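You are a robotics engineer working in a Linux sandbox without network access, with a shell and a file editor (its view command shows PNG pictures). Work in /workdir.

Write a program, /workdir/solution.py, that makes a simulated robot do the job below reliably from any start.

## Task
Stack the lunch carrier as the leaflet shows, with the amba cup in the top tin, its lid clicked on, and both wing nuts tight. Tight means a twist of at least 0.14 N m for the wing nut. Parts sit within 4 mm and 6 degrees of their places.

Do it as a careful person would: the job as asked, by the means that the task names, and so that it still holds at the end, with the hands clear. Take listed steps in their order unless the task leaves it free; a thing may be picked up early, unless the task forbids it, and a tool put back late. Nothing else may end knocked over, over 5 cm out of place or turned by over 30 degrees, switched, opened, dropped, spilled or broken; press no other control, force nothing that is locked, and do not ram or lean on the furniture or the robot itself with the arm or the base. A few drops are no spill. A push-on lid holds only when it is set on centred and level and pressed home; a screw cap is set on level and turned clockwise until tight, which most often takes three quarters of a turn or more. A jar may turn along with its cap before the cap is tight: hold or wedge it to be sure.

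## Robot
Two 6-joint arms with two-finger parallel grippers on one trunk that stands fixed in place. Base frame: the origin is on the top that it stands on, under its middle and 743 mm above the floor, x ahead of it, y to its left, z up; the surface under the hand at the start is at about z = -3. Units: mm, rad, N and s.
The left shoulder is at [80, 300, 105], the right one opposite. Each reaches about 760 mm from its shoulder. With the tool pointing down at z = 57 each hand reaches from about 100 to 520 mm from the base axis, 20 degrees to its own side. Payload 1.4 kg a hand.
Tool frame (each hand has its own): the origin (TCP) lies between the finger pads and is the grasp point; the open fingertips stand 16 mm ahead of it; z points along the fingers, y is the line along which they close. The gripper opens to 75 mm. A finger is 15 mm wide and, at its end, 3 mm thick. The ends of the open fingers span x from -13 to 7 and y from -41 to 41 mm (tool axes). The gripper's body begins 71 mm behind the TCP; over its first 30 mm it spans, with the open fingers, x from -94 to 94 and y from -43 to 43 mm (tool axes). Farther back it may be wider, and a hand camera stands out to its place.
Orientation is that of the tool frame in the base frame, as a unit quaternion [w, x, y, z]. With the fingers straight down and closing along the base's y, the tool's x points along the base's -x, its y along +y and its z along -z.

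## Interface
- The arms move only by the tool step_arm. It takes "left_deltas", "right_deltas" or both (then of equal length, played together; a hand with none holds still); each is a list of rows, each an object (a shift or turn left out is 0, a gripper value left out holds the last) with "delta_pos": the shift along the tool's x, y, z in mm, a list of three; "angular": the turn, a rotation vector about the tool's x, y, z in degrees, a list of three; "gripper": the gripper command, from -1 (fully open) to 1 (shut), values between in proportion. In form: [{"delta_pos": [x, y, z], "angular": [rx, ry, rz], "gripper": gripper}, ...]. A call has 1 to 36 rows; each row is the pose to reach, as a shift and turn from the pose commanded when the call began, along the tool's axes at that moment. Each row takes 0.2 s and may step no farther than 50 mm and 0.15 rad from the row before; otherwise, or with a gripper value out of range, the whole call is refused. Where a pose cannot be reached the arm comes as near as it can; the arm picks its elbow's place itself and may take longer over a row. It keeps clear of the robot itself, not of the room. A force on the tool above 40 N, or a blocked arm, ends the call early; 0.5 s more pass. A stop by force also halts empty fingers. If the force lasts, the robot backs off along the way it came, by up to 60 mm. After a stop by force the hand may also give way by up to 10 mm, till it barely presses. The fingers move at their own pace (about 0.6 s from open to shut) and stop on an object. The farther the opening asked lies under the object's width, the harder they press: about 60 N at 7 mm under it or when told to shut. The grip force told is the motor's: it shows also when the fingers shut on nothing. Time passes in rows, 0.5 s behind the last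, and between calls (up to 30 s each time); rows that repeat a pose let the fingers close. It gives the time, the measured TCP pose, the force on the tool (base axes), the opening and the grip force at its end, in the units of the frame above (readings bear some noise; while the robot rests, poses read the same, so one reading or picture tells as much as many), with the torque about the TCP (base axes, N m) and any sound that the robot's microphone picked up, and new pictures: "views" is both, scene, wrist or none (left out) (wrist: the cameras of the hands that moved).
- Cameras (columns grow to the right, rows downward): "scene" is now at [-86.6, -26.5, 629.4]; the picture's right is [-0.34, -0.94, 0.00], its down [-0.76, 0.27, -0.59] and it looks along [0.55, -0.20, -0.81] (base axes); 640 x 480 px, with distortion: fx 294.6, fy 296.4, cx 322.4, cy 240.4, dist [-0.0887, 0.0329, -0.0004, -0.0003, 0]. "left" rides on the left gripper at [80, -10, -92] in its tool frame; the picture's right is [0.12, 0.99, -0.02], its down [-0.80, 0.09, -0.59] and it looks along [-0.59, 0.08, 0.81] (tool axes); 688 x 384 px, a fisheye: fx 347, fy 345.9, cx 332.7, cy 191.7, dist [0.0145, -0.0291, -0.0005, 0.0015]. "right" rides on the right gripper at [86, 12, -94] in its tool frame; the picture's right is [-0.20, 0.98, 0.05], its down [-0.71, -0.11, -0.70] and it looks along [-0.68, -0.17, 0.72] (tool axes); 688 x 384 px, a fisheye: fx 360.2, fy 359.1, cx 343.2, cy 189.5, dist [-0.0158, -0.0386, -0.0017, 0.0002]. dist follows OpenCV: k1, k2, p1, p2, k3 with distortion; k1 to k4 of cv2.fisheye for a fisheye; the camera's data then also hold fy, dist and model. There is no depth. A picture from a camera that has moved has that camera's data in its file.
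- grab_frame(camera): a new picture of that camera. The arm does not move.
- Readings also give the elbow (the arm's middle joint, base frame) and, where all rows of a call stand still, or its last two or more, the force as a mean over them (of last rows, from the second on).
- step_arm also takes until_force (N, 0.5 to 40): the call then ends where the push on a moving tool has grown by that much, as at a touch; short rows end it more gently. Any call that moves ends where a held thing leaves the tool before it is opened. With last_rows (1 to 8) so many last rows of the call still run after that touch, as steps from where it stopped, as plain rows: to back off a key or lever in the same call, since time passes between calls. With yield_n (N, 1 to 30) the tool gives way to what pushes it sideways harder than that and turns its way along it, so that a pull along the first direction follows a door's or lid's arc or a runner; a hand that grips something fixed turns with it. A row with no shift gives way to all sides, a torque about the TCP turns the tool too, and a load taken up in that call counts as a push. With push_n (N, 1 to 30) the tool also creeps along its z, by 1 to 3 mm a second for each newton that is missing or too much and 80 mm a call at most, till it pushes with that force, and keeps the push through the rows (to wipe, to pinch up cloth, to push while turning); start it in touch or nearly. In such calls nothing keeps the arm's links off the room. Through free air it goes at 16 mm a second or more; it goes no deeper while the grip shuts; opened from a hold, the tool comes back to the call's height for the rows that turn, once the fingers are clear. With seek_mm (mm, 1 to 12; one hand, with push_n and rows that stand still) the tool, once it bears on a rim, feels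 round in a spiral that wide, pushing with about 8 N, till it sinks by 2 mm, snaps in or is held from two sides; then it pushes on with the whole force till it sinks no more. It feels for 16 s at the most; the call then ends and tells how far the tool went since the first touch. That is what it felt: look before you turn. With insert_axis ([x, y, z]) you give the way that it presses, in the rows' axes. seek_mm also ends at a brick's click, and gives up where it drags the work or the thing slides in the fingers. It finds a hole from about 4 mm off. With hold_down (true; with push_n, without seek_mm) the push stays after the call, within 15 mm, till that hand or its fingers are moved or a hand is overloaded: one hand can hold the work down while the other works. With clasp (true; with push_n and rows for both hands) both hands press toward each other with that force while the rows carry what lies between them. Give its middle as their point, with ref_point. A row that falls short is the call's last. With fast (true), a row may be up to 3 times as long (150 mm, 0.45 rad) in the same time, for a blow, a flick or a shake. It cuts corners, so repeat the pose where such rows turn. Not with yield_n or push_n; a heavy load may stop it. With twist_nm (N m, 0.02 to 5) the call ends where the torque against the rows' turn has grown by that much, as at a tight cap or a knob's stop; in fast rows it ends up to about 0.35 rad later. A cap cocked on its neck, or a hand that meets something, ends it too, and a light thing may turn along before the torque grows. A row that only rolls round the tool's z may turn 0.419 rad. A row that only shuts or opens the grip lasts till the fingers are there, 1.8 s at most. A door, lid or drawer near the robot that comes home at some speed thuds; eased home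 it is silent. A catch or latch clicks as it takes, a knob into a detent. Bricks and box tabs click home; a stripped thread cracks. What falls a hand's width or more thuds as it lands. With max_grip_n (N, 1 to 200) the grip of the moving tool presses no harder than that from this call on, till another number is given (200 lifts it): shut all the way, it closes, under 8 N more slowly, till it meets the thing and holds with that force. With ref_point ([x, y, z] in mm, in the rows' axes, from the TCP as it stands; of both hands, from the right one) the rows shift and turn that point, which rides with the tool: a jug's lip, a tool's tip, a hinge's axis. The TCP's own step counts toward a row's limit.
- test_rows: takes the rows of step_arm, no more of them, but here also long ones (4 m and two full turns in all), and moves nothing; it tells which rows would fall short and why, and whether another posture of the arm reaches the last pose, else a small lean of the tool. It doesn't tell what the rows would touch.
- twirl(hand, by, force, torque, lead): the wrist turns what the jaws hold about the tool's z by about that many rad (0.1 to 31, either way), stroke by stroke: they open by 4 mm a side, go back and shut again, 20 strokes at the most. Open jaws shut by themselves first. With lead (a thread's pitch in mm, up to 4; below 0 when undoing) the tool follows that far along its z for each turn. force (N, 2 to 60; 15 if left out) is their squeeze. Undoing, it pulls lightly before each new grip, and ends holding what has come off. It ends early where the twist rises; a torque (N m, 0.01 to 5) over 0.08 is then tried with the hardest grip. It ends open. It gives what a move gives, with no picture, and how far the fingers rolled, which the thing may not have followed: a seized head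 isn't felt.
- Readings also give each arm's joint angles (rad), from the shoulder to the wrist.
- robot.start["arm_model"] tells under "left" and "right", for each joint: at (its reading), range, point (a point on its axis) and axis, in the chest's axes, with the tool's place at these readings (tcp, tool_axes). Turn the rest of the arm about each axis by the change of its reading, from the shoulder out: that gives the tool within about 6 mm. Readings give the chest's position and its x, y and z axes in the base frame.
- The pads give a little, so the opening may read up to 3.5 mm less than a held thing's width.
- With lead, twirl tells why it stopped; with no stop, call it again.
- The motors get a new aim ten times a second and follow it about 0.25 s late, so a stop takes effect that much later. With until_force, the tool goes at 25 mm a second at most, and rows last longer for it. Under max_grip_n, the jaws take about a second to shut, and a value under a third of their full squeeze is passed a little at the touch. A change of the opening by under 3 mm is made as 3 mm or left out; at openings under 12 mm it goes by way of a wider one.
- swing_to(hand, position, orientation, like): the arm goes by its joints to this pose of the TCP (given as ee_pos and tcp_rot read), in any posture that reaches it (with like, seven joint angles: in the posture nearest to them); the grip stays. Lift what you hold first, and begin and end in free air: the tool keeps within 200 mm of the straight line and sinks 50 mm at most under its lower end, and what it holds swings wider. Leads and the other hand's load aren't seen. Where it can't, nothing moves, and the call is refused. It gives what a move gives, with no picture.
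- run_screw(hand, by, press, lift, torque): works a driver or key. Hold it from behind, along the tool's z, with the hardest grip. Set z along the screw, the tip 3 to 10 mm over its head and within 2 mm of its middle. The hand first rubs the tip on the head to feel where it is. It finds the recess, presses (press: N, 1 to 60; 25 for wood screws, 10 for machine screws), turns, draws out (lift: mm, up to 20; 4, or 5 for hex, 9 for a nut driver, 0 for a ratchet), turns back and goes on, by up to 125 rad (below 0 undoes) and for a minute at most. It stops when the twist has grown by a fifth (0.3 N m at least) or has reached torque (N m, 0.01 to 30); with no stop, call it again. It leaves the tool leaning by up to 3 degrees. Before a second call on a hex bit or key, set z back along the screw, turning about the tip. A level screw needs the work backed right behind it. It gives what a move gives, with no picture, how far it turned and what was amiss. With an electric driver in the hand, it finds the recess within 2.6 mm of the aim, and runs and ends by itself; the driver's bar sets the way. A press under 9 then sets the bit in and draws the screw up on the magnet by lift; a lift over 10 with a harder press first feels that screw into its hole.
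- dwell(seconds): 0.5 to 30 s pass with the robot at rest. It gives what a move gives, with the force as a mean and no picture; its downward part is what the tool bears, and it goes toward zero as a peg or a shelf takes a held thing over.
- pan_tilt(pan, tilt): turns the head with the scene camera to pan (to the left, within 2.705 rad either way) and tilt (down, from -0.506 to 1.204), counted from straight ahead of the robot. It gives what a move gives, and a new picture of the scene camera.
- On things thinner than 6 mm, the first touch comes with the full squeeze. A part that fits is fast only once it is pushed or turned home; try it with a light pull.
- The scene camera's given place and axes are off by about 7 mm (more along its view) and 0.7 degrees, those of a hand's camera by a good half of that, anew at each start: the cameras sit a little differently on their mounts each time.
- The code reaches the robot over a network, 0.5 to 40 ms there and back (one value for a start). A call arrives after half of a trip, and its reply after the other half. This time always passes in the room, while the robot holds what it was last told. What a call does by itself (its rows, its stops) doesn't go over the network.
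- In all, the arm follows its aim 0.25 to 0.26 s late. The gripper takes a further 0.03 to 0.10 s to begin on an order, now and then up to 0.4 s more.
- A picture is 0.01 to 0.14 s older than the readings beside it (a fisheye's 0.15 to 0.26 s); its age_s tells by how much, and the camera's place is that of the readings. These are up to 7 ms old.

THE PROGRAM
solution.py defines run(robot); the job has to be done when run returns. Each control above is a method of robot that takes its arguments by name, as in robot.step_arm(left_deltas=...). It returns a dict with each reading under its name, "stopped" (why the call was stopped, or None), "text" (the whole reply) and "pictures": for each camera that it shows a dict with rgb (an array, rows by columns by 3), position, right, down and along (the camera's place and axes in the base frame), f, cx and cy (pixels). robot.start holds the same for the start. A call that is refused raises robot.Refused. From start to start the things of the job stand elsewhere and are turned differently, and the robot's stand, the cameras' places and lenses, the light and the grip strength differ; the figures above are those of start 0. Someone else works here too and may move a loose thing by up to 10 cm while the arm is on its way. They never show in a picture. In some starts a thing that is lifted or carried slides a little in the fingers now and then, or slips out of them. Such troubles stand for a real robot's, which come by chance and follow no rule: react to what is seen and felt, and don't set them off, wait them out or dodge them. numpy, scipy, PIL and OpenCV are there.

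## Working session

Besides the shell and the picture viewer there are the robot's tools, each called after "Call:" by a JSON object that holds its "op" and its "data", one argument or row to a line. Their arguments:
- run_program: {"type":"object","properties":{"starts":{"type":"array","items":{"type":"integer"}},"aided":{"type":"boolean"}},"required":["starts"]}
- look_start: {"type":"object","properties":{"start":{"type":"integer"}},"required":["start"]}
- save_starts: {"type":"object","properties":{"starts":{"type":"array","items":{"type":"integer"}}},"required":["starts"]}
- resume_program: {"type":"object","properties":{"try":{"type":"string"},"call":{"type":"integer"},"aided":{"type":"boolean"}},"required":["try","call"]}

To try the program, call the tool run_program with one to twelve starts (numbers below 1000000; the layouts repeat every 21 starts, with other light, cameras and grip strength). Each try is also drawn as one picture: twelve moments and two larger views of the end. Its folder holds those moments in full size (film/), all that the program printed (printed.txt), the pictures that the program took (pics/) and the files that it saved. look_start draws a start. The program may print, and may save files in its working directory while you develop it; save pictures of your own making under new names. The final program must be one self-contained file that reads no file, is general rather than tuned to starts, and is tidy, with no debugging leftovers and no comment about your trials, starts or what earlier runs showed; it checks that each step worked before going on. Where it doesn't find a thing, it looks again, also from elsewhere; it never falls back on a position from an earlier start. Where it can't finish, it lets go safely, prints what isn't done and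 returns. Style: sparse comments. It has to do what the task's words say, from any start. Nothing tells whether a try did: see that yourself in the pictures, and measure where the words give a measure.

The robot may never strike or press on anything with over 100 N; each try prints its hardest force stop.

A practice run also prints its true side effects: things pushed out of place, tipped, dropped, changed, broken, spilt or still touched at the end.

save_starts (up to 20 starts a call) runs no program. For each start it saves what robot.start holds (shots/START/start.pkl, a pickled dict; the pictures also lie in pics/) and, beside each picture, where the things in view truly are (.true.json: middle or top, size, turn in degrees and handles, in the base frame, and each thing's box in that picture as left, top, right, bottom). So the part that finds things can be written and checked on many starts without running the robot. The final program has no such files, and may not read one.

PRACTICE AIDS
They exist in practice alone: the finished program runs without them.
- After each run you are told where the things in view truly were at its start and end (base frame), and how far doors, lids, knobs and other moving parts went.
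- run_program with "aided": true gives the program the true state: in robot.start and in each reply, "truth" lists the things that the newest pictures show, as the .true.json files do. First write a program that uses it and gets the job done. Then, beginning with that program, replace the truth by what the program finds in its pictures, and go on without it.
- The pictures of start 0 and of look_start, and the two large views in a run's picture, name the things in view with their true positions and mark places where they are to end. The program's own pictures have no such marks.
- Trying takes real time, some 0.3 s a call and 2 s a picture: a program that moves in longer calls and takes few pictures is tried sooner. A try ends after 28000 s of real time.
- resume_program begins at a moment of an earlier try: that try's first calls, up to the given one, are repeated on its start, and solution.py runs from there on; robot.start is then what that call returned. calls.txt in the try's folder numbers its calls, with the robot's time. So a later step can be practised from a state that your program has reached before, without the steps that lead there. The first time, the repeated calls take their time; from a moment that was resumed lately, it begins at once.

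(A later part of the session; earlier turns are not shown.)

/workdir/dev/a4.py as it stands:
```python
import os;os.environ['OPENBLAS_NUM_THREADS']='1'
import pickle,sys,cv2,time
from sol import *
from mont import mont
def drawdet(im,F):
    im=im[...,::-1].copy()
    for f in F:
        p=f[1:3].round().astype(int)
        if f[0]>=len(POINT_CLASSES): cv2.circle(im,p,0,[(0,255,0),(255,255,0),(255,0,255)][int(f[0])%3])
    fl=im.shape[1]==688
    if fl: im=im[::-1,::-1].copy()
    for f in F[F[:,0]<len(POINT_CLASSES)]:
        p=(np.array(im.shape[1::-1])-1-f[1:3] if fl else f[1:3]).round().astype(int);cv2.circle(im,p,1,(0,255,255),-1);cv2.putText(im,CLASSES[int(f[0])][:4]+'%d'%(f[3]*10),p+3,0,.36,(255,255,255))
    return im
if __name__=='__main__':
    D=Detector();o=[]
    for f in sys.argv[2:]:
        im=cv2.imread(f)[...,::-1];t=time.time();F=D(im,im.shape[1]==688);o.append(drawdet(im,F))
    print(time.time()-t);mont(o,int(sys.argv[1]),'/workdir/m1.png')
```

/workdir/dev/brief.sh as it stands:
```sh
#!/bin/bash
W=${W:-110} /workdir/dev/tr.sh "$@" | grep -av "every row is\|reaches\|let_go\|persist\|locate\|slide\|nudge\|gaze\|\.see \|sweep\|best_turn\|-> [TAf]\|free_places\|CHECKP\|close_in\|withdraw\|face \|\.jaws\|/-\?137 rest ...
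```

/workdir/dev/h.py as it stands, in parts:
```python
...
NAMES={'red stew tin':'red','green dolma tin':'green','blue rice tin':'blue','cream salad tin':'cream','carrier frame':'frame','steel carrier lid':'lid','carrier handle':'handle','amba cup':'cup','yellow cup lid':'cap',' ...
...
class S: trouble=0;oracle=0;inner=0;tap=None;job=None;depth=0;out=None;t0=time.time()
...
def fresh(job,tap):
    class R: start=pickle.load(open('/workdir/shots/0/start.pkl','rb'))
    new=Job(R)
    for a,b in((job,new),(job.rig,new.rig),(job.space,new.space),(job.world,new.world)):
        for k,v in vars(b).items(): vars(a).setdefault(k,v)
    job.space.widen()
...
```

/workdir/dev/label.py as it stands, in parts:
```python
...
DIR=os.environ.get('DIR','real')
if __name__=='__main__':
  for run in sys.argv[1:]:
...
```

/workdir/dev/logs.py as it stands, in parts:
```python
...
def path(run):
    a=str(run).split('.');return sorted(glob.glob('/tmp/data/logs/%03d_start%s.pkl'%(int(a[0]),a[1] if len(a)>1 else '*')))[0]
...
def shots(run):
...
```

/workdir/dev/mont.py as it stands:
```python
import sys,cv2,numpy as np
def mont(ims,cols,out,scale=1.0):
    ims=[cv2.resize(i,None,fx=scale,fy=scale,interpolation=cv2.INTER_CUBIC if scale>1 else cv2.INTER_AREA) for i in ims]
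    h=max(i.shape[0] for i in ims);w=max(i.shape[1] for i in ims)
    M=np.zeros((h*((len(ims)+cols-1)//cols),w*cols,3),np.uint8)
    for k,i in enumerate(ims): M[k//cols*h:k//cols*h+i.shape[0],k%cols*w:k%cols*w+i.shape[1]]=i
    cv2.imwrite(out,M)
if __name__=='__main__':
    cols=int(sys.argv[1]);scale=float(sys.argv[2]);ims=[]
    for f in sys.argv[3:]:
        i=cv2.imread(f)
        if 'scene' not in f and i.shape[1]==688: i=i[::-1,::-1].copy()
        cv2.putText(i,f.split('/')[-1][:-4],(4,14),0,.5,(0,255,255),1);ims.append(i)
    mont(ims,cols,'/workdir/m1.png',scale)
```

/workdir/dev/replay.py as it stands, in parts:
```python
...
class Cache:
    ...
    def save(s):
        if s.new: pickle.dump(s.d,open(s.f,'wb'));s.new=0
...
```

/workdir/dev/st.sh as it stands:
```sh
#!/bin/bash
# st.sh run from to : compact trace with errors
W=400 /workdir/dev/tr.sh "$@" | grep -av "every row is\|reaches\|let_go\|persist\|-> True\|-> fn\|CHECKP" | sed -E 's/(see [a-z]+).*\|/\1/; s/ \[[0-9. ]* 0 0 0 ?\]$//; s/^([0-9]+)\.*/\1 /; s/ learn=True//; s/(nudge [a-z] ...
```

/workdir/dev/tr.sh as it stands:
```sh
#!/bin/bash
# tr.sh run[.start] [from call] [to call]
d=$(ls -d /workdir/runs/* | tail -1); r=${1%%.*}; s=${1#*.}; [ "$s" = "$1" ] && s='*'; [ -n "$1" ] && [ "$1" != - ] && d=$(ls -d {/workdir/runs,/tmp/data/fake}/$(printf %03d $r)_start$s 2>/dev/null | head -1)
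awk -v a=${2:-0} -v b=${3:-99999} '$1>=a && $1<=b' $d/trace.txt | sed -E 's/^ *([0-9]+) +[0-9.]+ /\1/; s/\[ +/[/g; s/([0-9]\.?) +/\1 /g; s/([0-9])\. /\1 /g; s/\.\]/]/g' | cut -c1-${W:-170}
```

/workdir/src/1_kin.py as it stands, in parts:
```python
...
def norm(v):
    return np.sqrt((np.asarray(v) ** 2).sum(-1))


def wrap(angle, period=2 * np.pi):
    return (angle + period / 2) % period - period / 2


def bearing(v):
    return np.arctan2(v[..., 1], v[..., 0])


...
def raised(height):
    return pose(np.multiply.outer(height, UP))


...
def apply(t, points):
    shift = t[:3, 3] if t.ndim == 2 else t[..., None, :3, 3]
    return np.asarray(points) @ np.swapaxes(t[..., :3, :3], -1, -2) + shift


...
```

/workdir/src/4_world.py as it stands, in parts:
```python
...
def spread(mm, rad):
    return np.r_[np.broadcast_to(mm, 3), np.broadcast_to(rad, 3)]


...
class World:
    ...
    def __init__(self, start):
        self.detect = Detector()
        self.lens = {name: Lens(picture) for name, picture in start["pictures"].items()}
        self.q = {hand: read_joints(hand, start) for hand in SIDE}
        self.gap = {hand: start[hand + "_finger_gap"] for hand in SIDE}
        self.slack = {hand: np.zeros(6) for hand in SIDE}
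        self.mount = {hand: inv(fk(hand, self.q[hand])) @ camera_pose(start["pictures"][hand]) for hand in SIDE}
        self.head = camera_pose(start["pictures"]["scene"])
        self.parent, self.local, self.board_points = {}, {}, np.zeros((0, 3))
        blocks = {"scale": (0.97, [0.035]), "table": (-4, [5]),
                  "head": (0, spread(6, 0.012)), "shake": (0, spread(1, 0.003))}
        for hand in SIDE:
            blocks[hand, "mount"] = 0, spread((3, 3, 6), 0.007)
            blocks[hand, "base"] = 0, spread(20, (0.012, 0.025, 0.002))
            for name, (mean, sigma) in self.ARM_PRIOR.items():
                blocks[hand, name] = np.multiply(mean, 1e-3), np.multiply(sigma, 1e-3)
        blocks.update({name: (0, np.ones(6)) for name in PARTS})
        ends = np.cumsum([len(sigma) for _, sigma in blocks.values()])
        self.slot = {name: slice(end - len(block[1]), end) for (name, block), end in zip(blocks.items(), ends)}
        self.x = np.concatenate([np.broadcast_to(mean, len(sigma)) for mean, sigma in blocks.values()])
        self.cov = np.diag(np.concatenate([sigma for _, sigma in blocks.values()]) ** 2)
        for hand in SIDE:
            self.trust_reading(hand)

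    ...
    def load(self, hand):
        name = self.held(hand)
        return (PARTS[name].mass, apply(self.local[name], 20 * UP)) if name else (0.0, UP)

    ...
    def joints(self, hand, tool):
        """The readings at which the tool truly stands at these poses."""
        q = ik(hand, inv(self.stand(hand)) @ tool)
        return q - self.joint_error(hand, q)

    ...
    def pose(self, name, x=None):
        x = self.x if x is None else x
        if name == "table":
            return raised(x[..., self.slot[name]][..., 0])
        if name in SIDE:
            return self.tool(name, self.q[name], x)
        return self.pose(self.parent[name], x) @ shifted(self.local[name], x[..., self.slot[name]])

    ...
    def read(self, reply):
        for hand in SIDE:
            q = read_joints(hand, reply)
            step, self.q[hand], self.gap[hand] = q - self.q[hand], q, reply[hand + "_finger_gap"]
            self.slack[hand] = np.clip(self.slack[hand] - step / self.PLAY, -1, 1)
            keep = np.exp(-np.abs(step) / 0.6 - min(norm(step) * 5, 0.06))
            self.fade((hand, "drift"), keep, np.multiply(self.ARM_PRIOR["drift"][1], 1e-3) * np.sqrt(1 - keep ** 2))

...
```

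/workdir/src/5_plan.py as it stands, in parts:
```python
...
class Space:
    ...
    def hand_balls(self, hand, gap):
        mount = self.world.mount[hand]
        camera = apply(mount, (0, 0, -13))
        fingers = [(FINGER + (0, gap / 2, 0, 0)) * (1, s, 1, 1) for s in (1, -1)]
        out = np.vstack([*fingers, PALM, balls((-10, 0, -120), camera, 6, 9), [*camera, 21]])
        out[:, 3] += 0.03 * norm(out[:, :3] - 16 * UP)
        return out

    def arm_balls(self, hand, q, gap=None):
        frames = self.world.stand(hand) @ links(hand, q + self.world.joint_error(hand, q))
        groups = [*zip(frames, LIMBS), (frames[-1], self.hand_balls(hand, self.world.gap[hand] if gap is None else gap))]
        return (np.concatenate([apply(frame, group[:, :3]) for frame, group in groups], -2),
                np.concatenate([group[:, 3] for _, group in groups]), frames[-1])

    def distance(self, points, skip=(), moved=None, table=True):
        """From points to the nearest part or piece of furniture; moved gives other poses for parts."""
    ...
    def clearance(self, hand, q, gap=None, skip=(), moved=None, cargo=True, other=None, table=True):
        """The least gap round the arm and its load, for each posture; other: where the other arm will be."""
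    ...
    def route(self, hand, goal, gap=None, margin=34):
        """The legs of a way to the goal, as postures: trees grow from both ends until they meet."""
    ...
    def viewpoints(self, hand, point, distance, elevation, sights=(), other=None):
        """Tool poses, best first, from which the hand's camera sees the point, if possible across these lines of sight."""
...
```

View /workdir/m1.png

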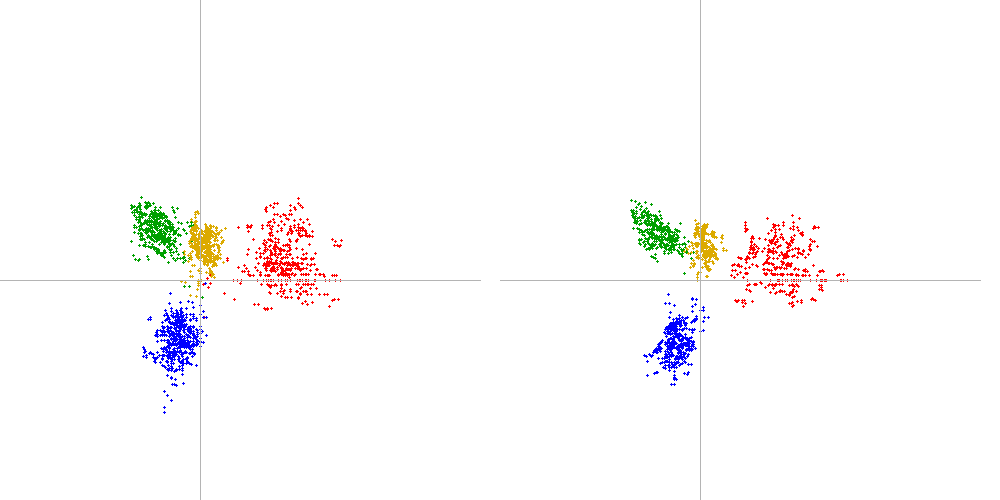

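```bash
cd /workdir/dev; python3 - <<'EOF'
import pickle,numpy as np,itertools
np.set_printoptions(precision=2,suppress=True)
O=[o for o in pickle.load(open('/tmp/data/paint.pkl','rb')) if o[5] is not None]
T=('red','green','blue','cream')
for wb in (0,.15,.3):
    f=lambda o:(lambda c:np.r_[np.diff(c),wb*(c.mean()-np.log(o[6].mean()))])(np.log(np.median(o[5],0)+3.))
    P={t:np.median([f(o) for o in O if o[3]==t],0) for t in T}
    bad=0;tot=0;mar=[]
    for run in sorted({o[0] for o in O}):
        acc={}
        for o in [o for o in O if o[0]==run]:
            acc.setdefault(o[3],[]).append(f(o))
            m={k:np.median(v,0) for k,v in acc.items()}
            for a,b in itertools.combinations(m,2):
                d=P[a]-P[b];g=(m[a]-m[b])@d/(d@d);tot+=1;bad+=g<0
                if o[1]>20: mar.append((round(g,2),run,a,b))
    print(wb,P,bad,tot,sorted(set(mar))[:4])
EOF
./brief.sh 36.199 404 620 | cut -c1-1200; ./st.sh 36.199 425 470 | cut -c1-2500
```

```text
0 {'red': array([-0.55, -0.08,  0.  ]), 'green': array([ 0.28, -0.24,  0.  ]), 'blue': array([0.15, 0.31, 0.  ]), 'cream': array([-0.03, -0.16,  0.  ])} 0 18534 [(np.float64(0.12), '032.91', 'green', 'cream'), (np.float64(0.14), '032.91', 'green', 'cream'), (np.float64(0.16), '032.91', 'green', 'cream'), (np.float64(0.17), '027.16', 'green', 'cream')]
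0.15 {'red': array([-0.55, -0.08, -0.11]), 'green': array([ 0.28, -0.24, -0.1 ]), 'blue': array([ 0.15,  0.31, -0.09]), 'cream': array([-0.03, -0.16, -0.  ])} 0 18534 [(np.float64(0.23), '032.91', 'green', 'cream'), (np.float64(0.24), '032.91', 'green', 'cream'), (np.float64(0.25), '032.91', 'green', 'cream'), (np.float64(0.26), '032.91', 'green', 'cream')]
0.3 {'red': array([-0.55, -0.08, -0.21]), 'green': array([ 0.28, -0.24, -0.2 ]), 'blue': array([ 0.15,  0.31, -0.18]), 'cream': array([-0.03, -0.16, -0.01])} 0 18534 [(np.float64(0.47), '032.91', 'green', 'cream'), (np.float64(0.48), '032.91', 'green', 'cream'), (np.float64(0.52), '032.91', 'green', 'cream'), (np.float64(0.54), '030.48', 'green', 'cream')]
404 sits cup;404 DONE fitting the cup [([272.0, 58.0, 144.0], 178.0, 0)] [([270.0, 58.0, 104.0], 93.0, 0)];405 confirm cap;405 inspect [379.1 -329.9 -2.8] 200;405 go_and_see right [379.1 -329.9 -2.8] 200 (0.75,1.45);405 travel right T[389 -308 81]/-150 75;407 close_cup;407 stack cap;407 clear_cap;407 take cap;407 pick cap right T[1 5 17]/75;408 travel right T[354 -329 55]/177 64.7;424  -> 45.6;427  -> right;428 insert cap right;428 present cap right;428 travel right T[268 52 194]/-117;431 study cap right;431 watch right [270.8 56.8 164.6] (0.8,1.2) ();431 go_and_see left [270.8 56.8 164.6] 150 (0.8,1.2) ([69.5 102.4 -58.1]);431 TROUBLE no place to look from;434 engage cap right 0;434 align cap right;443 entered cap right 2.5;445  -> False;445 feel_round cap right T[270 56 149]/167 2.8;446 entered cap right 2.5;448  -> False;448  -> False;449 engage cap right 1;449 align cap right;464 entered cap right 2.5;466  -> False;466 feel_round cap right T[270 56 147]/168 4.3;467 entered cap right 2.5;469  -> False;469  -> False;470 study cap right anew=True;470 watch right [269.5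 55.7 164.3] (0.8,1.2) ([90.2 -326 -100.4]);470 go_and_see left [269.5 55.7 164.3] 150 (0.8,1.2) ([69.8 118 -14.2]
425 see R cap[-0.6 -1.1 -1.5 0 ] frame[-0.4 -1.8 -1.8 0.3];425 withdraw R [0 0 1] 40;425 slide R T[373 -329 55]/172;427 see R cap[-0.5 -0.8 -2 0 ] frame[-0.4 -1.8 -1.8 0.3];427  -> R;427 face [270.9 57 150.2];427 gaze 0.289 0.911;428 see scene cap[-0.6 -0.7 -2.1 0 ] frame[0.1 -2.1 -1.8 0 ];428 insert cap R;428 present cap R;428 best_turn cap R T[271 57 150]/62 A(24, 4, 4) (0,2.86,25.7);428  -> T[0 0 0]/105;428 travel R T[268 52 194]/-117;430 see scene cap[-3.5 -2.1 -2 0 ] frame[0.2 -2.2 -1.8 -0.3];431 see R cap[-1.9 -2.4 -0.8 0 ] frame[-0.2 -2.2 -1.8 -0.3];431 study cap R fn;431 watch R [270.8 56.8 164.6] A(4, 4, 4) (0.8,1.2) ();431 go_and_see L [270.8 56.8 164.6] 150 (0.8,1.2) ([69.5 102.4 -58.1]) A(5, 6);431 TROUBLE no place to look from;432 see L cap[-1.9 -2.4 -0.8 0 ] frame[-0.2 -2.2 -1.8 -0.3];433 see R cap[-2.3 -3.1 -0.5 0 ] frame[0.1 -1.7 -1.8 0.4];433 slide R T[269 53 181]/-117 mm=6;434 engage cap R fn 0;434 align cap R fn;435 see R cap[-2.1 -3.4 -0.3 0 ] frame[0.2 -1.9 -1.8 0.2];436 see L cap[-2.1 -3.4 -0.3 0 ] frame[0.2 -1.9 -1.8 0.2];436 nudge R [-2.2 -2.6 2.4 0 -0 0 ];438 see R cap[-2.2 -2.3 -0.1 0 ] frame[0.1 -2 -1.7 -0 ];439 see L cap[-2.2 -2.3 -0.1 0 ] frame[0.1 -2 -1.7 -0 ];439 nudge R [-0 -0.7 3 0 -0 0 ];441 see R cap[-2.2 -2.6 -2.2 0 ] frame[0.1 -2.3 -1.6 -0.2];442 see L cap[-2.2 -2.6 -3.2 0 ] frame[0.1 -2.3 -1.6 -0.2];442 slide R T[268 51 166]/-116 mm=3;443 entered cap R fn 2.5;444 see R cap[-0.8 -1.9 -1.2 0 ] frame[-0.1 -2.4 -1.7 -0.3];445 see L cap[-0.8 -1.9 -1.2 0 ] frame[-0.1 -2.4 -1.7 -0.3];445  -> False;445 feel_round cap R T[270 56 149]/167 2.8;446 entered cap R fn 2.5;447 see R cap[-1.2 0.1 -1.4 0 ] frame[-0.6 -2 -1.7 -0 ];448 see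 L cap[-1.2 0.1 -1.4 0 ] frame[-0.6 -2 -1.7 -0 ];448  -> False;448  -> False;448 slide R T[266 48 179]/-118 mm=5;449 engage cap R fn 1;449 align cap R fn;450 see R cap[-1.2 -1.6 -1 0 ] frame[-0.5 -2.2 -1.8 0.2];451 see L cap[-1.2 -1.6 -1 0 ] frame[-0.5 -2.2 -1.8 0.2];451 nudge R [2.2 -1.9 -5.9 0 -0 0 ];453 see R cap[-1 -1.2 -0.9 0 ] frame[-0.5 -2.3 -1.9 0.2];454 see L cap[-1 -1.2 -0.9 0 ] frame[-0.5 -2.3 -1.9 0.2];454 nudge R [-2.1 -2.5 -3.1 0 0 0 ];456 see R cap[-0.9 -0.9 -1.2 0 ] frame[-0.6 -2.4 -1.9 0.4];457 see L cap[-0.9 -0.9 -1.2 0 ] frame[-0.6 -2.4 -1.9 0.4];457 nudge R [-1.2 -2.9 -2.8 0 -0 0.1];459 see R cap[-1.3 -0.9 -2 0 ] frame[-0.6 -2.4 -2 0.5];460 see L cap[-1.3 -0.9 -2 0 ] frame[-0.6 -2.4 -2 0.5];460 nudge R [-0.9 -0.8 -1.1 0 -0 0 ];462 see R cap[-0.4 -0.5 -1.3 0 ] frame[-0.5 -2.4 -2 0.5];4
```

```bash
cd /workdir/dev; ./brief.sh 36.199 356 404 | cut -c1-1500; ./brief.sh 36.199 470 620 | sed -E 's/[0-9]+ (entered|align) cap right[ 0-9.]*;//g; s/[0-9]+  -> False;//g' | cut -c1-2000; python3 view.py 036.199 2 m 430 432 444 445 501 502
```

```text
356 sits cream;356 DONE fitting the cream [([271.0, 59.0, 147.0], -87.0, 0)] [([270.0, 58.0, 104.0], 93.0, 0)];357 stack cup;357 take cup;357 pick cup right T[-5 0 29]/180;359 travel right T[268 -196 65]/167 58;370  -> 39.1;373  -> right;374 insert cup right;374 present cup right;374 travel right T[268 53 215]/-116;377 study cup right;377 watch right [268.9 56.6 146.6] (0.8,1.2) ();377 go_and_see left [268.9 56.6 146.6] 150 (0.8,1.2) ([67.2 106.1 -62.6]);377 TROUBLE no place to look from;380 engage cup right 0;380 align cup right;395 entered cup right 2.5;397 entered cup right 2.5;399 release cup right cream;401  -> 53.9;404 sits cup;404 DONE fitting the cup [([272.0, 58.0, 144.0], 178.0, 0)] [([270.0, 58.0, 104.0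], 93.0, 0)];
470 study cap right anew=True;470 watch right [269.5 55.7 164.3] (0.8,1.2) ([90.2 -326 -100.4]);470 go_and_see left [269.5 55.7 164.3] 150 (0.8,1.2) ([69.8 118 -14.2],[90.2 -326 -100.4]);470 travel left T[335 139 213]/-65 75;473 engage cap right 2;499 feel_round cap right T[271 56 146]/168 2.8;503 engage cap right 3;505 JUMP ('left', 'drift') ;514 feel_round cap right T[271 53 146]/165 4.3;518 study cap right anew=True;518 watch right [272.7 48.7 163.8] (0.8,1.2) ([-87.4 -151.1 -157.7]);518 go_and_see left [272.7 48.7 163.8] 150 (0.8,1.2) ([82.3 110 1.6],[-87.4 -151.1 -157.7]);518 travel left T[226 163 265]/-139 75;521 engage cap right 4;562 feel_round cap right T[273 38 146]/155 2.8;566 engage cap right 5;567 JUMP second nut [435.1 -113.7];570 JUMP second nut [431.3 -114.4];582 JUMP second nut [430.9 -115.5];611 TROUBLE the cap does not come over its place;611 recover;613 put_aside cap right;613 TROUBLE no room to put the cap aside;613 recover;614 put_aside cap right;614 TROUBLE no room to put the cap aside;614 recover;615 put_aside cap right;615 TROUBLE no room to put the cap aside;615 recover;616 put_aside cap right;616 TROUBLE no room to put the cap aside;616 recover;617 put_aside cap right;617 TROUBLE no room to put the cap aside;617 recover;618 put_aside cap right;618 TROUBLE no room to put the cap aside;618 recover;619 put_aside cap right;619 TROUBLE no room to put the cap aside;
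```

View /workdir/m1.png

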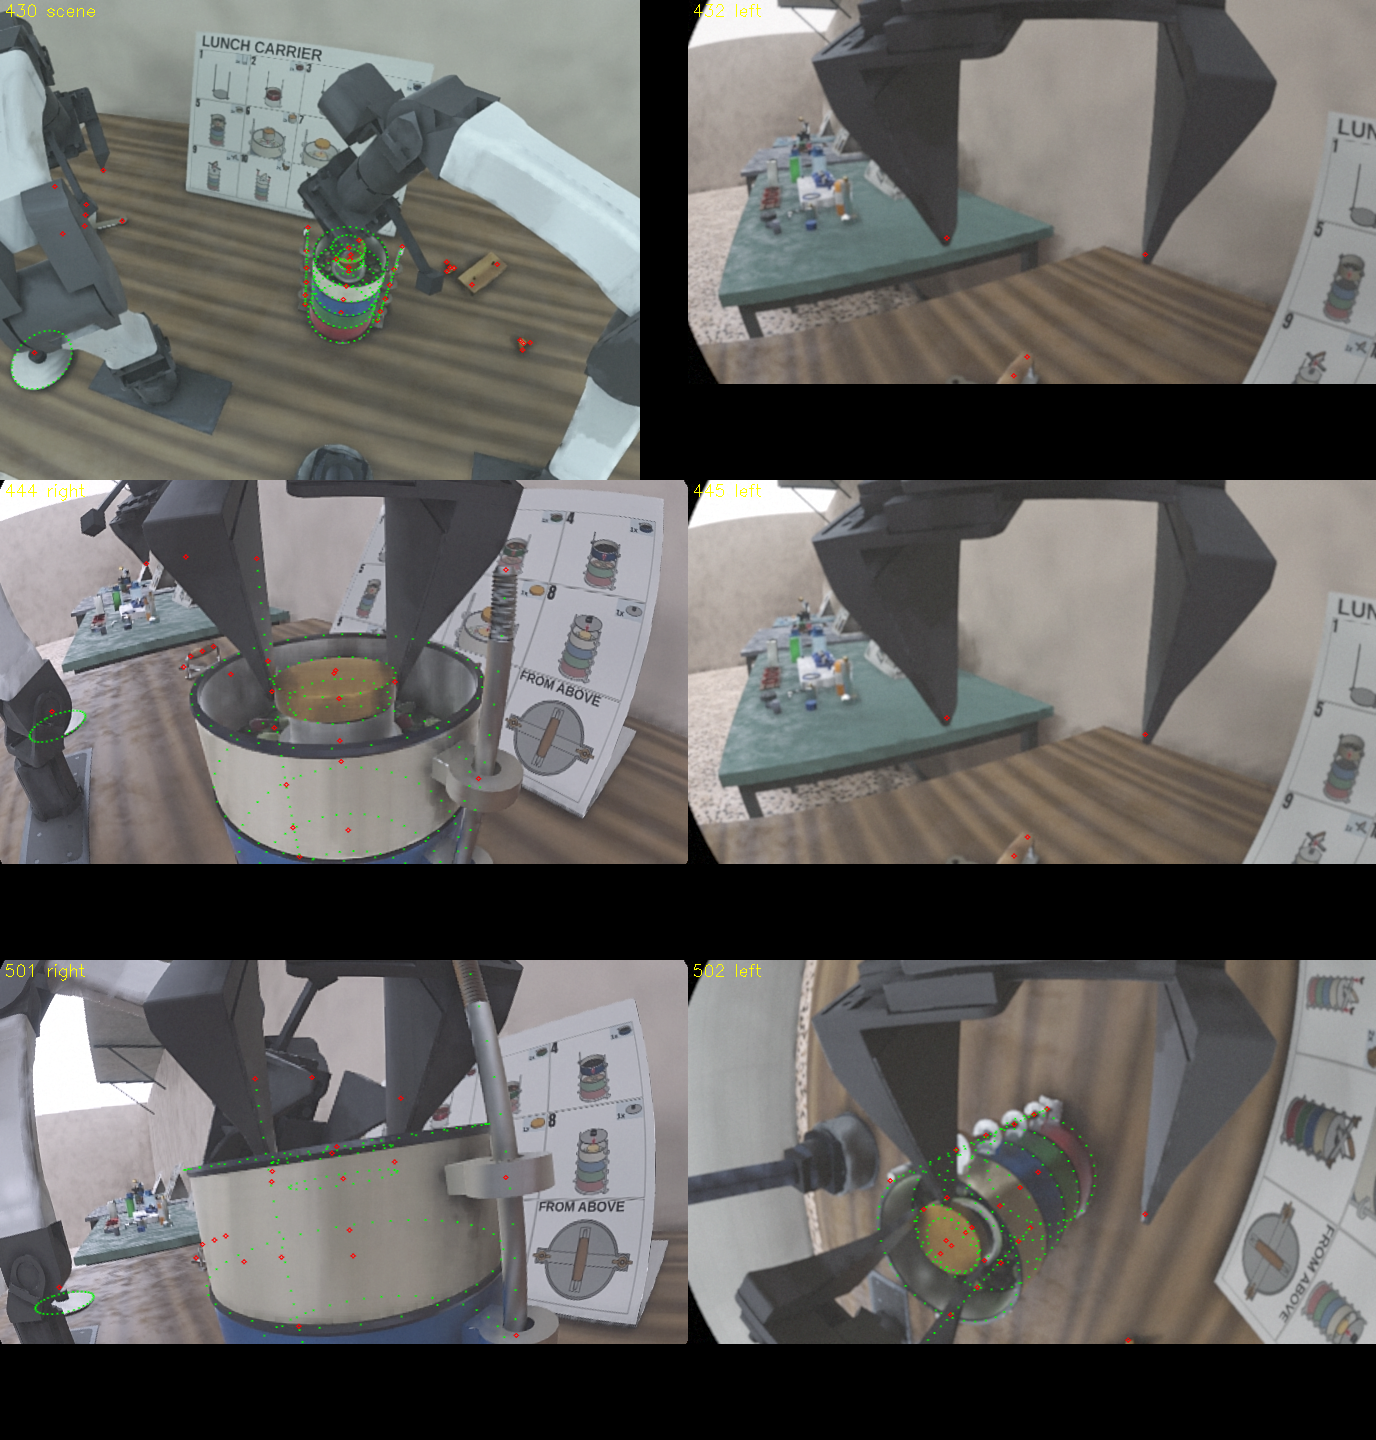

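```bash
cd /workdir/dev; cat > capv.py <<'EOF'
from logs import *
from h import NAMES
run=sys.argv[1];a,b=int(sys.argv[2]),int(sys.argv[3]);last=None
for s in shots(run):
    if not a<=s['n']<=b or s['parent'].get('cap') not in SIDE or s['cam']!=s['parent']['cap']: continue
    P=s['poses'];h=s['parent']['cap'];t={NAMES.get(x['name']):x for x in s['truth']}
    rel=inv(P[h])@P['cap']
    tr=''
    if 'cap' in t and 'cup' in t: tr='true %s tilt %s'%(np.subtract(t['cap']['centre'],t['cup']['centre'])+(0,0,13.5-4.7),t['cap']['tilt'])
    print(s['n'],'off',(P['cap']-P['cup'])[:3,3].round(1),'tilt',np.degrees(P['cap'][:2,2]).round(),'lean %.0f'%np.degrees(np.arccos(-P[h][2,2])),'in',rel[:3,3].round(1),'gap %.1f'%s['reply'][h+'_finger_gap'],tr)
EOF
python3 capv.py 036.199 424 520; grep -a -c "engage cap" ../runs/03[2-6]*/trace.txt | sed 's/.*runs.//; s/.trace.txt//' | tr '\n' ' '
```

```text
425 off [ 107.6 -387.1 -133.2] tilt [ 0. -0.] lean 26 in [ 2.6 -0.2 18.5] gap 45.6 true [ 107.  -387.  -132.2] tilt 0
427 off [ 108.6 -386.8  -95.7] tilt [-0. -1.] lean 26 in [ 2.5 -0.4 18.8] gap 45.6 true [ 108.  -387.   -94.2] tilt 0
431 off [ 2.3  3.8 41.8] tilt [0. 0.] lean 26 in [ 3.3 -0.  17.9] gap 45.6 true [ 3.   5.  41.8] tilt 0
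433 off [ 1.7  2.7 42.3] tilt [1. 0.] lean 26 in [ 3.6 -0.  17.5] gap 45.6 true [ 3.   5.  41.8] tilt 0
435 off [ 2.2  2.6 27.3] tilt [0. 2.] lean 27 in [ 3.6 -0.1 17.7] gap 45.6 true [ 4.   6.  26.8] tilt 4
438 off [ 0.   0.7 26.7] tilt [1. 2.] lean 27 in [ 3.5 -0.2 17.9] gap 45.6 true [ 2.   3.  25.8] tilt 4
441 off [ 0.1  0.8 27.4] tilt [1. 2.] lean 27 in [ 3.3 -0.2 17.9] gap 45.6 true [ 2.   3.  28.8] tilt 3
444 off [ 0.6  3.6 25.5] tilt [1. 3.] lean 31 in [ 3.4 -0.2 17.8] gap 45.6 true [ 0.   5.  25.8] tilt 3
447 off [ 1.6  4.8 23.3] tilt [4. 9.] lean 35 in [ 3.5 -0.3 17.4] gap 45.3 true [ 1.   3.  23.8] tilt 11
450 off [-2.2  1.9 35.6] tilt [0. 1.] lean 45 in [ 3.6 -0.5 17.4] gap 45.3 true [-2.   2.  35.8] tilt 1
453 off [ 2.1  2.5 32.8] tilt [0. 1.] lean 45 in [ 3.7 -0.5 17.5] gap 45.3 true [ 2.   2.  32.8] tilt 1
456 off [ 1.2  2.9 32.5] tilt [1. 1.] lean 45 in [ 3.7 -0.6 17.6] gap 45.3 true [ 1.   2.  32.8] tilt 1
459 off [ 0.9  0.8 30.8] tilt [0. 2.] lean 44 in [ 3.7 -0.6 17.7] gap 45.3 true [ 1.   0.  31.8] tilt 1
462 off [-0.3 -0.7 29.6] tilt [1. 2.] lean 44 in [ 3.7 -0.5 17.6] gap 45.3 true [-1.  -2.  29.8] tilt 2
465 off [ 0.1  6.  27.1] tilt [-1. -2.] lean 48 in [ 3.7 -0.5 17.6] gap 45.3 true [ 0.   5.  27.8] tilt 2
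468 off [ 3.7  7.1 26.1] tilt [-1. -2.] lean 49 in [ 3.7 -0.5 17.6] gap 45.3 true [ 3.   6.  26.8] tilt 1
473 off [-1.5 -0.6 28.2] tilt [1. 3.] lean 46 in [ 4.7 -0.  16.4] gap 45.3 true [-1.   0.  28.8] tilt 3
474 off [-1.6 -0.6 28.2] tilt [2. 3.] lean 46 in [ 4.9  0.  16.3] gap 45.3 true [-1.   0.  28.8] tilt 3
477 off [-0.6 -0.1 32.1] tilt [1. 1.] lean 48 in [ 4.9  0.1 16.3] gap 45.3 true [ 0.   0.  32.8] tilt 0
480 off [ 0.8  0.9 29.5] tilt [0. 1.] lean 48 in [ 4.9  0.1 16.3] gap 45.3 true [ 2.   1.  29.8] tilt 1
483 off [ 0.7  0.9 29.6] tilt [0. 1.] lean 48 in [ 4.9  0.1 16.3] gap 45.3 true [ 2.   1.  29.8] tilt 1
486 off [ 0.6  0.9 29.7] tilt [0. 1.] lean 48 in [ 4.9  0.2 16.2] gap 45.3 true [ 2.   1.  29.8] tilt 1
489 off [ 0.7  0.9 29.7] tilt [-0.  2.] lean 48 in [ 4.8  0.1 16.3] gap 45.3 true [ 2.   1.  29.8] tilt 1
492 off [ 0.7  0.9 29.7] tilt [-0.  2.] lean 48 in [ 4.8  0.1 16.3] gap 45.3 true [ 2.   1.  29.8] tilt 1
495 off [ 0.7  0.8 29.7] tilt [-0.  2.] lean 48 in [ 4.8  0.1 16.3] gap 45.3 true [ 2.   1.  29.8] tilt 1
498 off [ 2.4  7.  33.3] tilt [-2. -2.] lean 53 in [ 4.9  0.  16.5] gap 45.3 true [ 3.   7.  32.8] tilt 4
501 off [ 2.8 10.2 26.2] tilt [-1. -2.] lean 52 in [ 4.8  0.  16.6] gap 45.3 true [ 3.  10.  26.8] tilt 2
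504 off [-2.9  1.  31.8] tilt [1. 1.] lean 50 in [ 4.9  0.4 15.8] gap 45.3 true [-1.   4.  30.8] tilt 1
507 off [ 0.2  0.2 31. ] tilt [0. 1.] lean 50 in [ 4.8  1.3 16.2] gap 45.3 true [ 2.   2.  30.8] tilt 1
510 off [-0.5 -0.5 29.7] tilt [0. 2.] lean 50 in [ 4.6  1.7 16.4] gap 45.3 true [ 2.   1.  29.8] tilt 2
513 off [ 2.   3.2 35.3] tilt [-2. -2.] lean 54 in [ 4.5  1.9 16.6] gap 45.3 true [ 4.   4.  34.8] tilt 3
516 off [ 2.7 11.1 27.6] tilt [-1. -2.] lean 55 in [ 4.3  2.3 17.1] gap 45.3 true [ 3.  11.  26.8] tilt 1
032_start101:2 032_start102:1 032_start86:1 032_start87:1 032_start89:1 032_start90:1 032_start91:1 032_start92:1 033_start113:0 033_start119:0 033_start124:0 033_start134:0 033_start140:0 033_start145:0 033_start155:0 033_start161:0 033_start166:0 034_start105:1 034_start107:1 034_start109:0 034_start111:1 034_start115:1 034_start121:1 034_start123:1 034_start125:0 034_start182:0 034_start187:2 035_start0:0 035_start1:0 035_start2:0 035_start3:0 036_start190:1 036_start193:0 036_start195:1 036_start198:1 036_start199:6 036_start200:1 036_start201:1 036_start202:1 036_start203:1 036_start204:1 036_start207:1 036_start209:1 
```

```bash
cd /workdir/dev; grep -a -c "feel_round cap" ../runs/03[0-6]*/trace.txt | grep -v ":0" | sed 's/.*runs.//; s/.trace.txt//' | tr '\n' ' '; echo; ./brief.sh 36.200 508 954 | sed -E 's/[0-9]+ (entered|align|watch|go_and_see|inspect) [^;]*;//g; s/[0-9]+  -> False;//g' | cut -c1-3000; cat eng.py | head -30
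```

```text
030_start54:1 031_start66:10 031_start71:1 032_start101:1 034_start111:1 034_start187:2 036_start198:1 036_start199:5 
508 sits handle;508 DONE fitting the handle [([347.0, -30.0, 211.0], 89.0, 0)] [([348.0, -30.0, 98.0], 90.0, 0)];509 confirm nut;510 travel right T[301 -211 70]/178 75;512 stack nut;512 take nut;512 pick nut right T[0 12 15]/89;513 travel right T[341 -194 52]/157 46.7;519 JUMP second nut [266.2 -428.4];526  -> 29.6;529  -> right;530 insert nut right;530 present nut right;530 travel right T[340 -108 240]/-100;533 study nut right;533 travel left T[285 3 270]/158 75;535 travel left T[242 -49 188]/-143 75;537 travel left T[314 27 248]/41 75;542 engage nut right 0;559 feel_round nut right T[348 -94 197]/149 2.8;565 engage nut right 1;576 feel_round nut right T[349 -92 196]/150 4.3;582 study nut right anew=True;582 travel left T[241 -55 232]/-136 75;584 travel left T[322 -29 312]/-176 75;586 travel left T[205 -71 242]/-119 75;588 travel left T[439 -17 248]/15 75;591 engage nut right 2;605 feel_round nut right T[347 -98 195]/148 2.8;611 engage nut right 3;630 study nut right anew=True;630 travel left T[251 -11 271]/106 75;632 travel left T[198 -67 257]/-158 75;634 travel left T[284 3 247]/76 75;636 travel left T[226 -60 255]/-123 75;639 engage nut right 4;647 feel_round nut right T[343 -102 196]/144 2.8;650 study nut right;650 travel left T[254 -49 194]/-137 75;652 travel left T[287 30 260]/-168 75;658 engage nut right 5;666 feel_round nut right T[341 -103 195]/142 4.3;672 study nut right anew=True;672 travel left T[259 -13 221]/177 75;674 travel left T[345 21 263]/39 75;676 travel left T[246 -18 220]/110 75;678 travel left T[372 -36 311]/13 75;681 engage nut right 6;695 feel_round nut right T[337 -105 195]/139 2.8;701 TROUBLE the nut does not go on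;701 recover;703 put_aside nut right;703 lower nut right T[371 -154 -1]/90;703 travel right T[386 -155 40]/-169;709 leave nut right;709 release nut right table;711  -> 42.8;719 confirm nut;719 travel right T[357 -213 65]/152 75;721 JUMP second nut [267.8 -431.4];721 stack nut;721 take nut;721 pick nut right T[0 12 12]/-90;722 travel right T[377 -165 54]/-175 46.7;735  -> 29.6;738  -> right;739 insert nut right;739 present nut right;739 travel right T[330 -117 235]/61;742 study nut right;742 travel left T[286 -42 263]/76 75;744 travel left T[402 -26 247]/14 75;748 engage nut right 0;756 feel_round nut right T[336 -107 197]/150 2.8;762 engage nut right 1;807 TROUBLE the nut does not come over its place;807 recover;809 put_aside nut right;809 lower nut right T[382 -170 -1]/120;809 travel right T[388 -165 36]/-150;815 leave nut right;815 release nut right table;817  -> 42.5;825 confirm nut;825 travel right T[366 -185 86]/-165 75;827 stack nut;827 take nut;827 pick nut right T[0 12 15]/89;828 travel right T[395 -159 56]/-145 46.7;843  -> 29.6;846  -> right;847 insert nut right;847 present nut right;847 travel right T[327 -117 237]/-116;850 study nut right;850 travel left T[313 -9 270]/116 75;852 travel left T[192 -56 246]/-163 75;854 travel left T[309 27 221]/27 75;856 travel left T[356 -52 301]/16 75;860 engage n
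"""eng.py RUN part: per attempt call number, true relative place at the push and after"""
import sys,glob,re,numpy as np
from logs import path,os
o=[];on=0
for l in open('/workdir/runs/%s/trace.txt'%os.path.basename(path(sys.argv[1]))[:-4],errors='ignore'):
    m=re.match(r' *(\d+) +\S+ \.*insert (second nut|\w+) (\w+)',l)
    if m: name,hand=m[2],m[3];on=name[:2]==sys.argv[2];seen={};o+=['\n'+hand]*on
    if not on: continue
    m=re.search(r'see (left|right) (.*)\|(.*)',l)
    if m: s=re.search(name[:5]+r':(\S+)',m[2]);seen[m[1]==hand]=s[1] if s else '0';E={a.strip():np.array(b.split(),float) for a,b in re.findall(r'([a-z ]+)\[(.*?)\]',m[3])}
    if re.search('slide.*mm=3',l): o.append('| @%s %s (%s %s)'%(l.split()[0],'%.1f,%.1f,%.1f/%.1f'%tuple(E[name]-E['frame']) if name in E and 'frame' in E else '?',seen.get(True),seen.get(False)))
    for k in('.study','.feel_round','JUMP','TROUBLE the'):
        if k in l: o.append(k[:3].strip('.')+(l.split('JUMP')[1][1:4] if k=='JUMP' else ''))
print(sys.argv[1],*o)
```

View /workdir/runs/036_start200/film.png

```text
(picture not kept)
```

```bash
cd /workdir/dev; for s in 200 209 203 207 195 198 201 202 204 190; do python3 eng.py 036.$s nu | tr '\n' ' '; python3 eng.py 036.$s se | tr '\n' ' ' | cut -d' ' -f2-; done; python3 view.py 036.200 4 dmzc 542 543 555 556 557 558 560 561 602 603 604 605
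```

```text
036.200  right st | @556 -0.6,0.3,-0.7/-0.7 (3.1 0) fe | @573 -1.0,-1.9,-2.7/1.6 (3.1 0) fe st | @602 -2.0,-0.9,-2.1/0.1 (2.3 1.4) fe | @622 -1.8,-1.9,-1.6/-1.0 (2.7 0.9) st | @644 -2.8,-0.7,-2.7/-1.8 (2.7 0) fe st | @663 -0.4,0.6,-1.6/-0.8 (3.1 1.2) fe st | @692 -0.4,1.9,-0.1/-4.3 (2.9 1.5) fe TRO JUMsec  right st | @753 1.6,2.6,1.4/0.6 (2.8 2.1) fe TRO  right st | @865 1.5,2.0,0.4/-1.9 (3.0 1.4) fe st JUMsec  right st | @929 1.0,-1.1,0.8/-0.4 (2.9 0.8) st 
036.209  right st | @633 0.6,-0.1,0.2/-1.5 (3.1 1.1) st  right st | @706 -2.0,1.7,-0.5/2.6 (2.8 0.3) fe | @729 -3.7,1.8,-1.7/4.2 (3.0 0) fe st st | @760 -0.5,1.3,0.0/3.3 (2.9 1.2) fe st 
036.203  right st | @705 0.0,1.1,-0.2/-1.5 (2.5 1.8) fe st  right st | @772 0.3,-0.2,-0.4/-2.5 (0.8 2.4) st 
036.207  right st | @826 2.5,-0.4,0.0/-3.0 (3.1 0.5) st  right st | @912 1.1,1.9,-0.1/0.9 (3.2 0.3) fe st 
036.195  right st | @621 0.5,0.0,-0.5/0.2 (2.7 1.9) st  left st | @685 0.4,-1.3,0.1/2.2 (2.4 2.3) st 
036.198  right st | @711 0.2,-0.6,-0.1/2.4 (3.3 0.3) fe | @728 0.5,-1.3,0.5/4.2 (3.3 0.4) fe st JUMsec  right st | @823 -0.5,1.0,-0.3/2.6 (2.4 0.9) st 
036.201  right st | @600 1.0,3.0,0.2/-0.6 (3.1 0.7) st  right st | @668 -1.3,-0.3,-1.6/-6.3 (2.8 0.4) fe | @688 0.1,-0.9,0.4/-3.8 (2.9 0.2) fe st | @721 -0.1,-1.6,0.4/-6.9 (3.0 0.9) fe st 
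036.202  right st | @593 -1.1,-0.6,0.5/2.8 (2.9 0.8) fe st  right st | @648 1.3,2.2,0.2/0.3 (3.2 0.2) st 
036.204  right st | @640 2.7,-2.0,0.7/0.8 (3.3 1.2) fe st  right st | @701 1.2,1.8,1.4/-3.3 (3.0 2.3) fe st 
036.190  right st | @707 -0.1,-1.2,-1.3/2.0 (3.3 1.0) fe | @721 -1.2,-0.8,-0.5/3.5 (3.3 1.0) fe st | @748 0.7,-0.9,-0.2/0.2 (3.4 1.1) st  right st | @805 -1.3,1.1,0.4/0.6 (2.6 1.8) st 
```

View /workdir/m1.png

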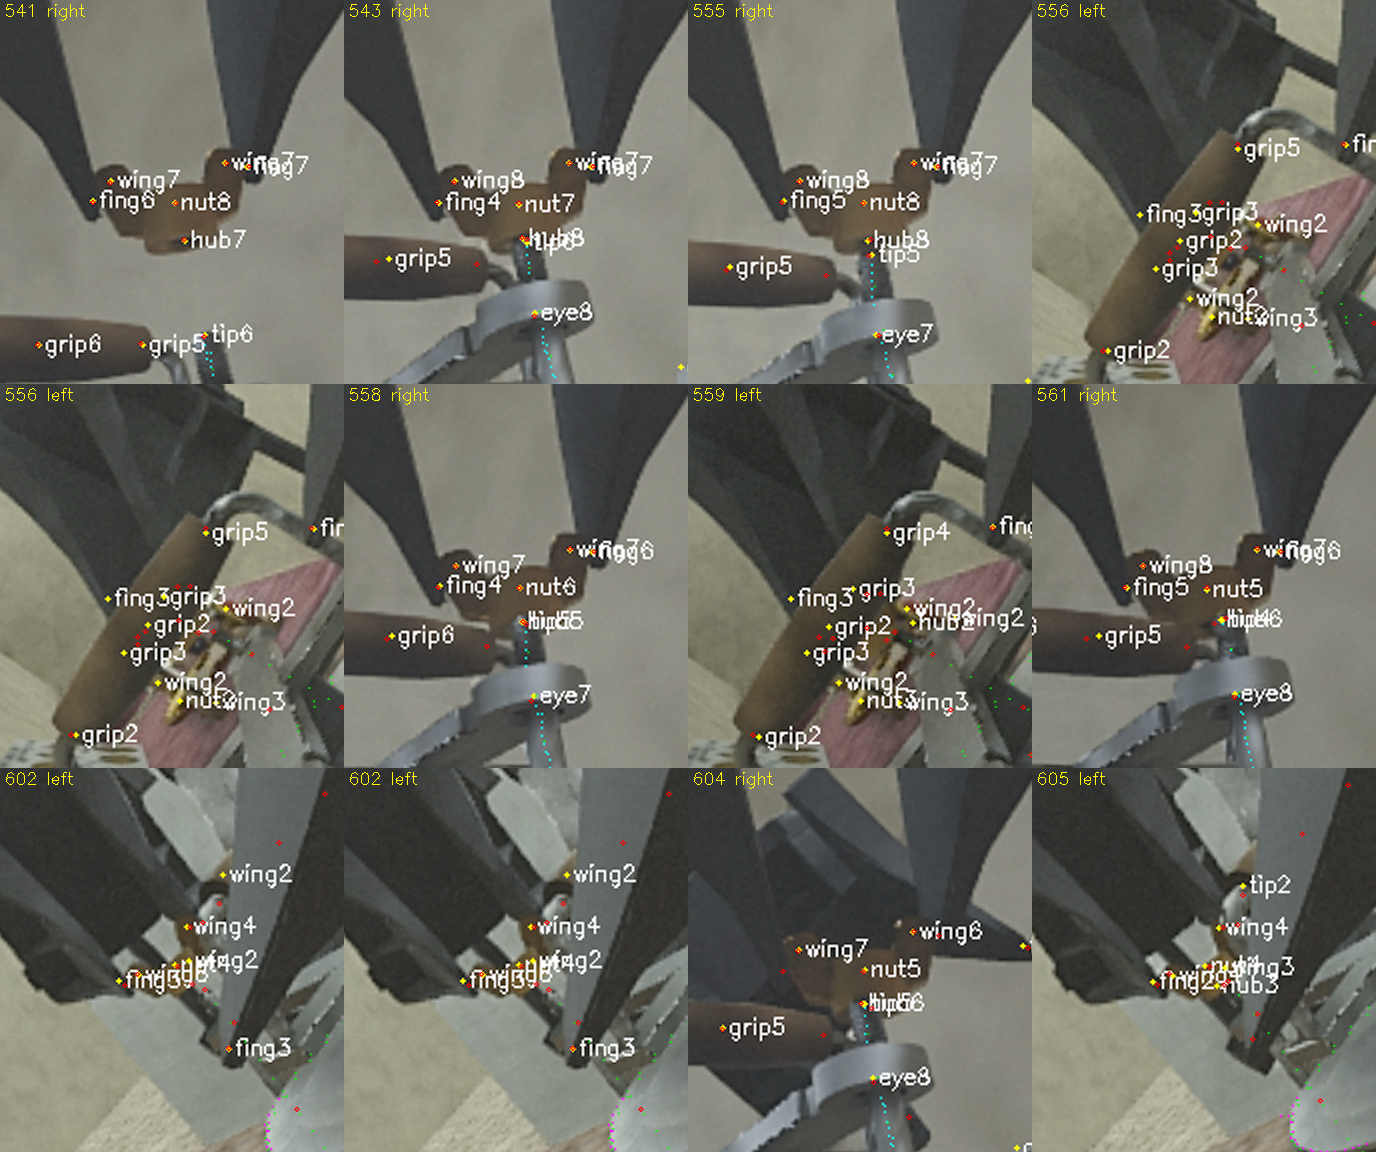

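```bash
cd /workdir/dev; (nohup nice -n 5 python3 label.py 036.200 036.209 036.203 036.207 036.195 036.198 036.201 036.202 036.204 036.190 > /tmp/data/label36.log 2>&1 &) ; cat > vp.py <<'EOF'
from logs import *
import h,types,time
def state(run,n,ck):
    """job from a checkpoint, with the logged beliefs at call n"""
    job=load('%s_%d'%(run,ck));h.S.tap=types.SimpleNamespace(n=0,t=0,truth=[],dump=lambda *a:None);h.S.out=open(os.devnull,'w');h.fresh(job,None)
    return job,[s for s in shots(run) if s['n']<=n][-1]
def adopt(job,s):
    w=job.world;w.read(s['reply']);w.parent=dict(s['parent']);P={**s['poses'],'table':raised(s['table'])}
    for n,p in s['parent'].items(): w.put(n,p,inv(P[p])@P[n],spread(1,.01))
    return w
if __name__=='__main__':
    job,s=state('036.199',431,404);w=adopt(job,s);sp=job.space
    tools=np.array([raised(z-25)@w.pose('right') for z in(10,25,3,0)]);post=np.vstack([w.joints('right',tools),w.q['right']])
    pt=np.array([270.8,56.8,164.6]);t=time.time()
    V=sp.viewpoints('left',pt,150,(.8,1.2),[np.array([69.5,102.4,-58.1])],post);print(len(V),time.time()-t,w.q['left'])
    for v in V[:40:3]:
        q=w.joints('left',v);t=time.time()
        try: r=len(sp.route('left',q,OPEN))
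        except NoWay as e: r=e
        print(v[:3,3].round(),(v@w.mount['left'])[:3,3].round(),q,sp.clearance('left',q[None],OPEN),r,'%.1f'%(time.time()-t))
EOF
python3 vp.py
```

```text
0 0.5584836006164551 [ 0.7 -0.3  0.1 -0.4  0.   0.1]
```

```bash
cd /workdir/dev; cat > vp2.py <<'EOF'
from vp import *
def gaps(p,b): return (norm(p[...,None,:]-b[:,:3])-b[:,3]).min(-1)
out=[]
for f in sorted(glob.glob('/tmp/data/logs/03[246]*.pkl')):
    run=os.path.basename(f)[:-4].replace('_start','.');ck=sorted(int(c.split('_')[-1][:-4]) for c in glob.glob('/tmp/data/ckpt/%s_*'%run))
    if not ck: continue
    job,_=state(run,9,ck[-1]);last=None
    for s in shots(run):
        if s['cam']=='scene': continue
        h=OTHER[s['cam']];n=next((n for n in NUTS if s['parent'].get(n)==h),None)
        if not n or s['poses'][n][2,3]<180: continue
        eye=s['camera'][:3,3]
        if last is not None and norm(eye-last)<8: continue
        last=eye;w=adopt(job,s);sp=job.space;pt=apply(s['poses'][n],3*UP)
        if norm(eye-pt)>420: continue
        rays=pt+np.geomspace(.07,.85,20)[:,None]*(eye-pt);allow=np.minimum(.3*norm(rays-pt),10)
        a,r,_=sp.arm_balls(h,w.q[h]);a=apply(s['poses'][h]@inv(w.pose(h)),a)
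        G=[gaps(rays,np.c_[a,r]),sp.distance(rays,('frame',*NUTS)),gaps(apply(inv(s['poses'][s['cam']]),rays),sp.hand_balls(s['cam'],OPEN)[:2*len(FINGER)])]
        d=inv(s['poses'][n])[:3,:3]@(eye-pt)
        out.append([s['seen'][n],norm(eye-pt),np.arcsin((eye-pt)[2]/norm(eye-pt)),abs(wrap(bearing(d),np.pi)),*[np.clip(1-g/allow,0,2).max() for g in G]])
O=np.array(out);np.save('/tmp/data/vp2.npy',O);print(len(O))
for k,nm in enumerate('dist elev az(0=along wings) partner parts own'.replace('az(0=along wings)','az').split(),1):
    e=np.unique(np.percentile(O[:,k],(0,20,40,60,80,90,100))) if k<4 else np.array([0,.01,.3,.6,.9,1.2,2.01]);b=np.clip(np.digitize(O[:,k],e)-1,0,len(e)-2)
    print(nm,*['%.2f:%.1f(%d)'%(e[i],O[b==i,0].mean(),(b==i).sum()) for i in range(len(e)-1) if (b==i).any()])
EOF
python3 vp2.py
```

```text
Traceback (most recent call last):
  File "/workdir/dev/vp2.py", line 18, in <module>
    G=[gaps(rays,np.c_[a,r]),sp.distance(rays,('frame',*NUTS)),gaps(apply(inv(s['poses'][s['cam']]),rays),sp.hand_balls(s['cam'],OPEN)[:2*len(FINGER)])]
                             ~~~~~~~~~~~^^^^^^^^^^^^^^^^^^^^^^
  File "/workdir/dev/sol.py", line 807, in distance
    place, half, wall = self.board
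    ^^^^^^^^^^^^^^^^^
ValueError: not enough values to unpack (expected 3, got 2)
```

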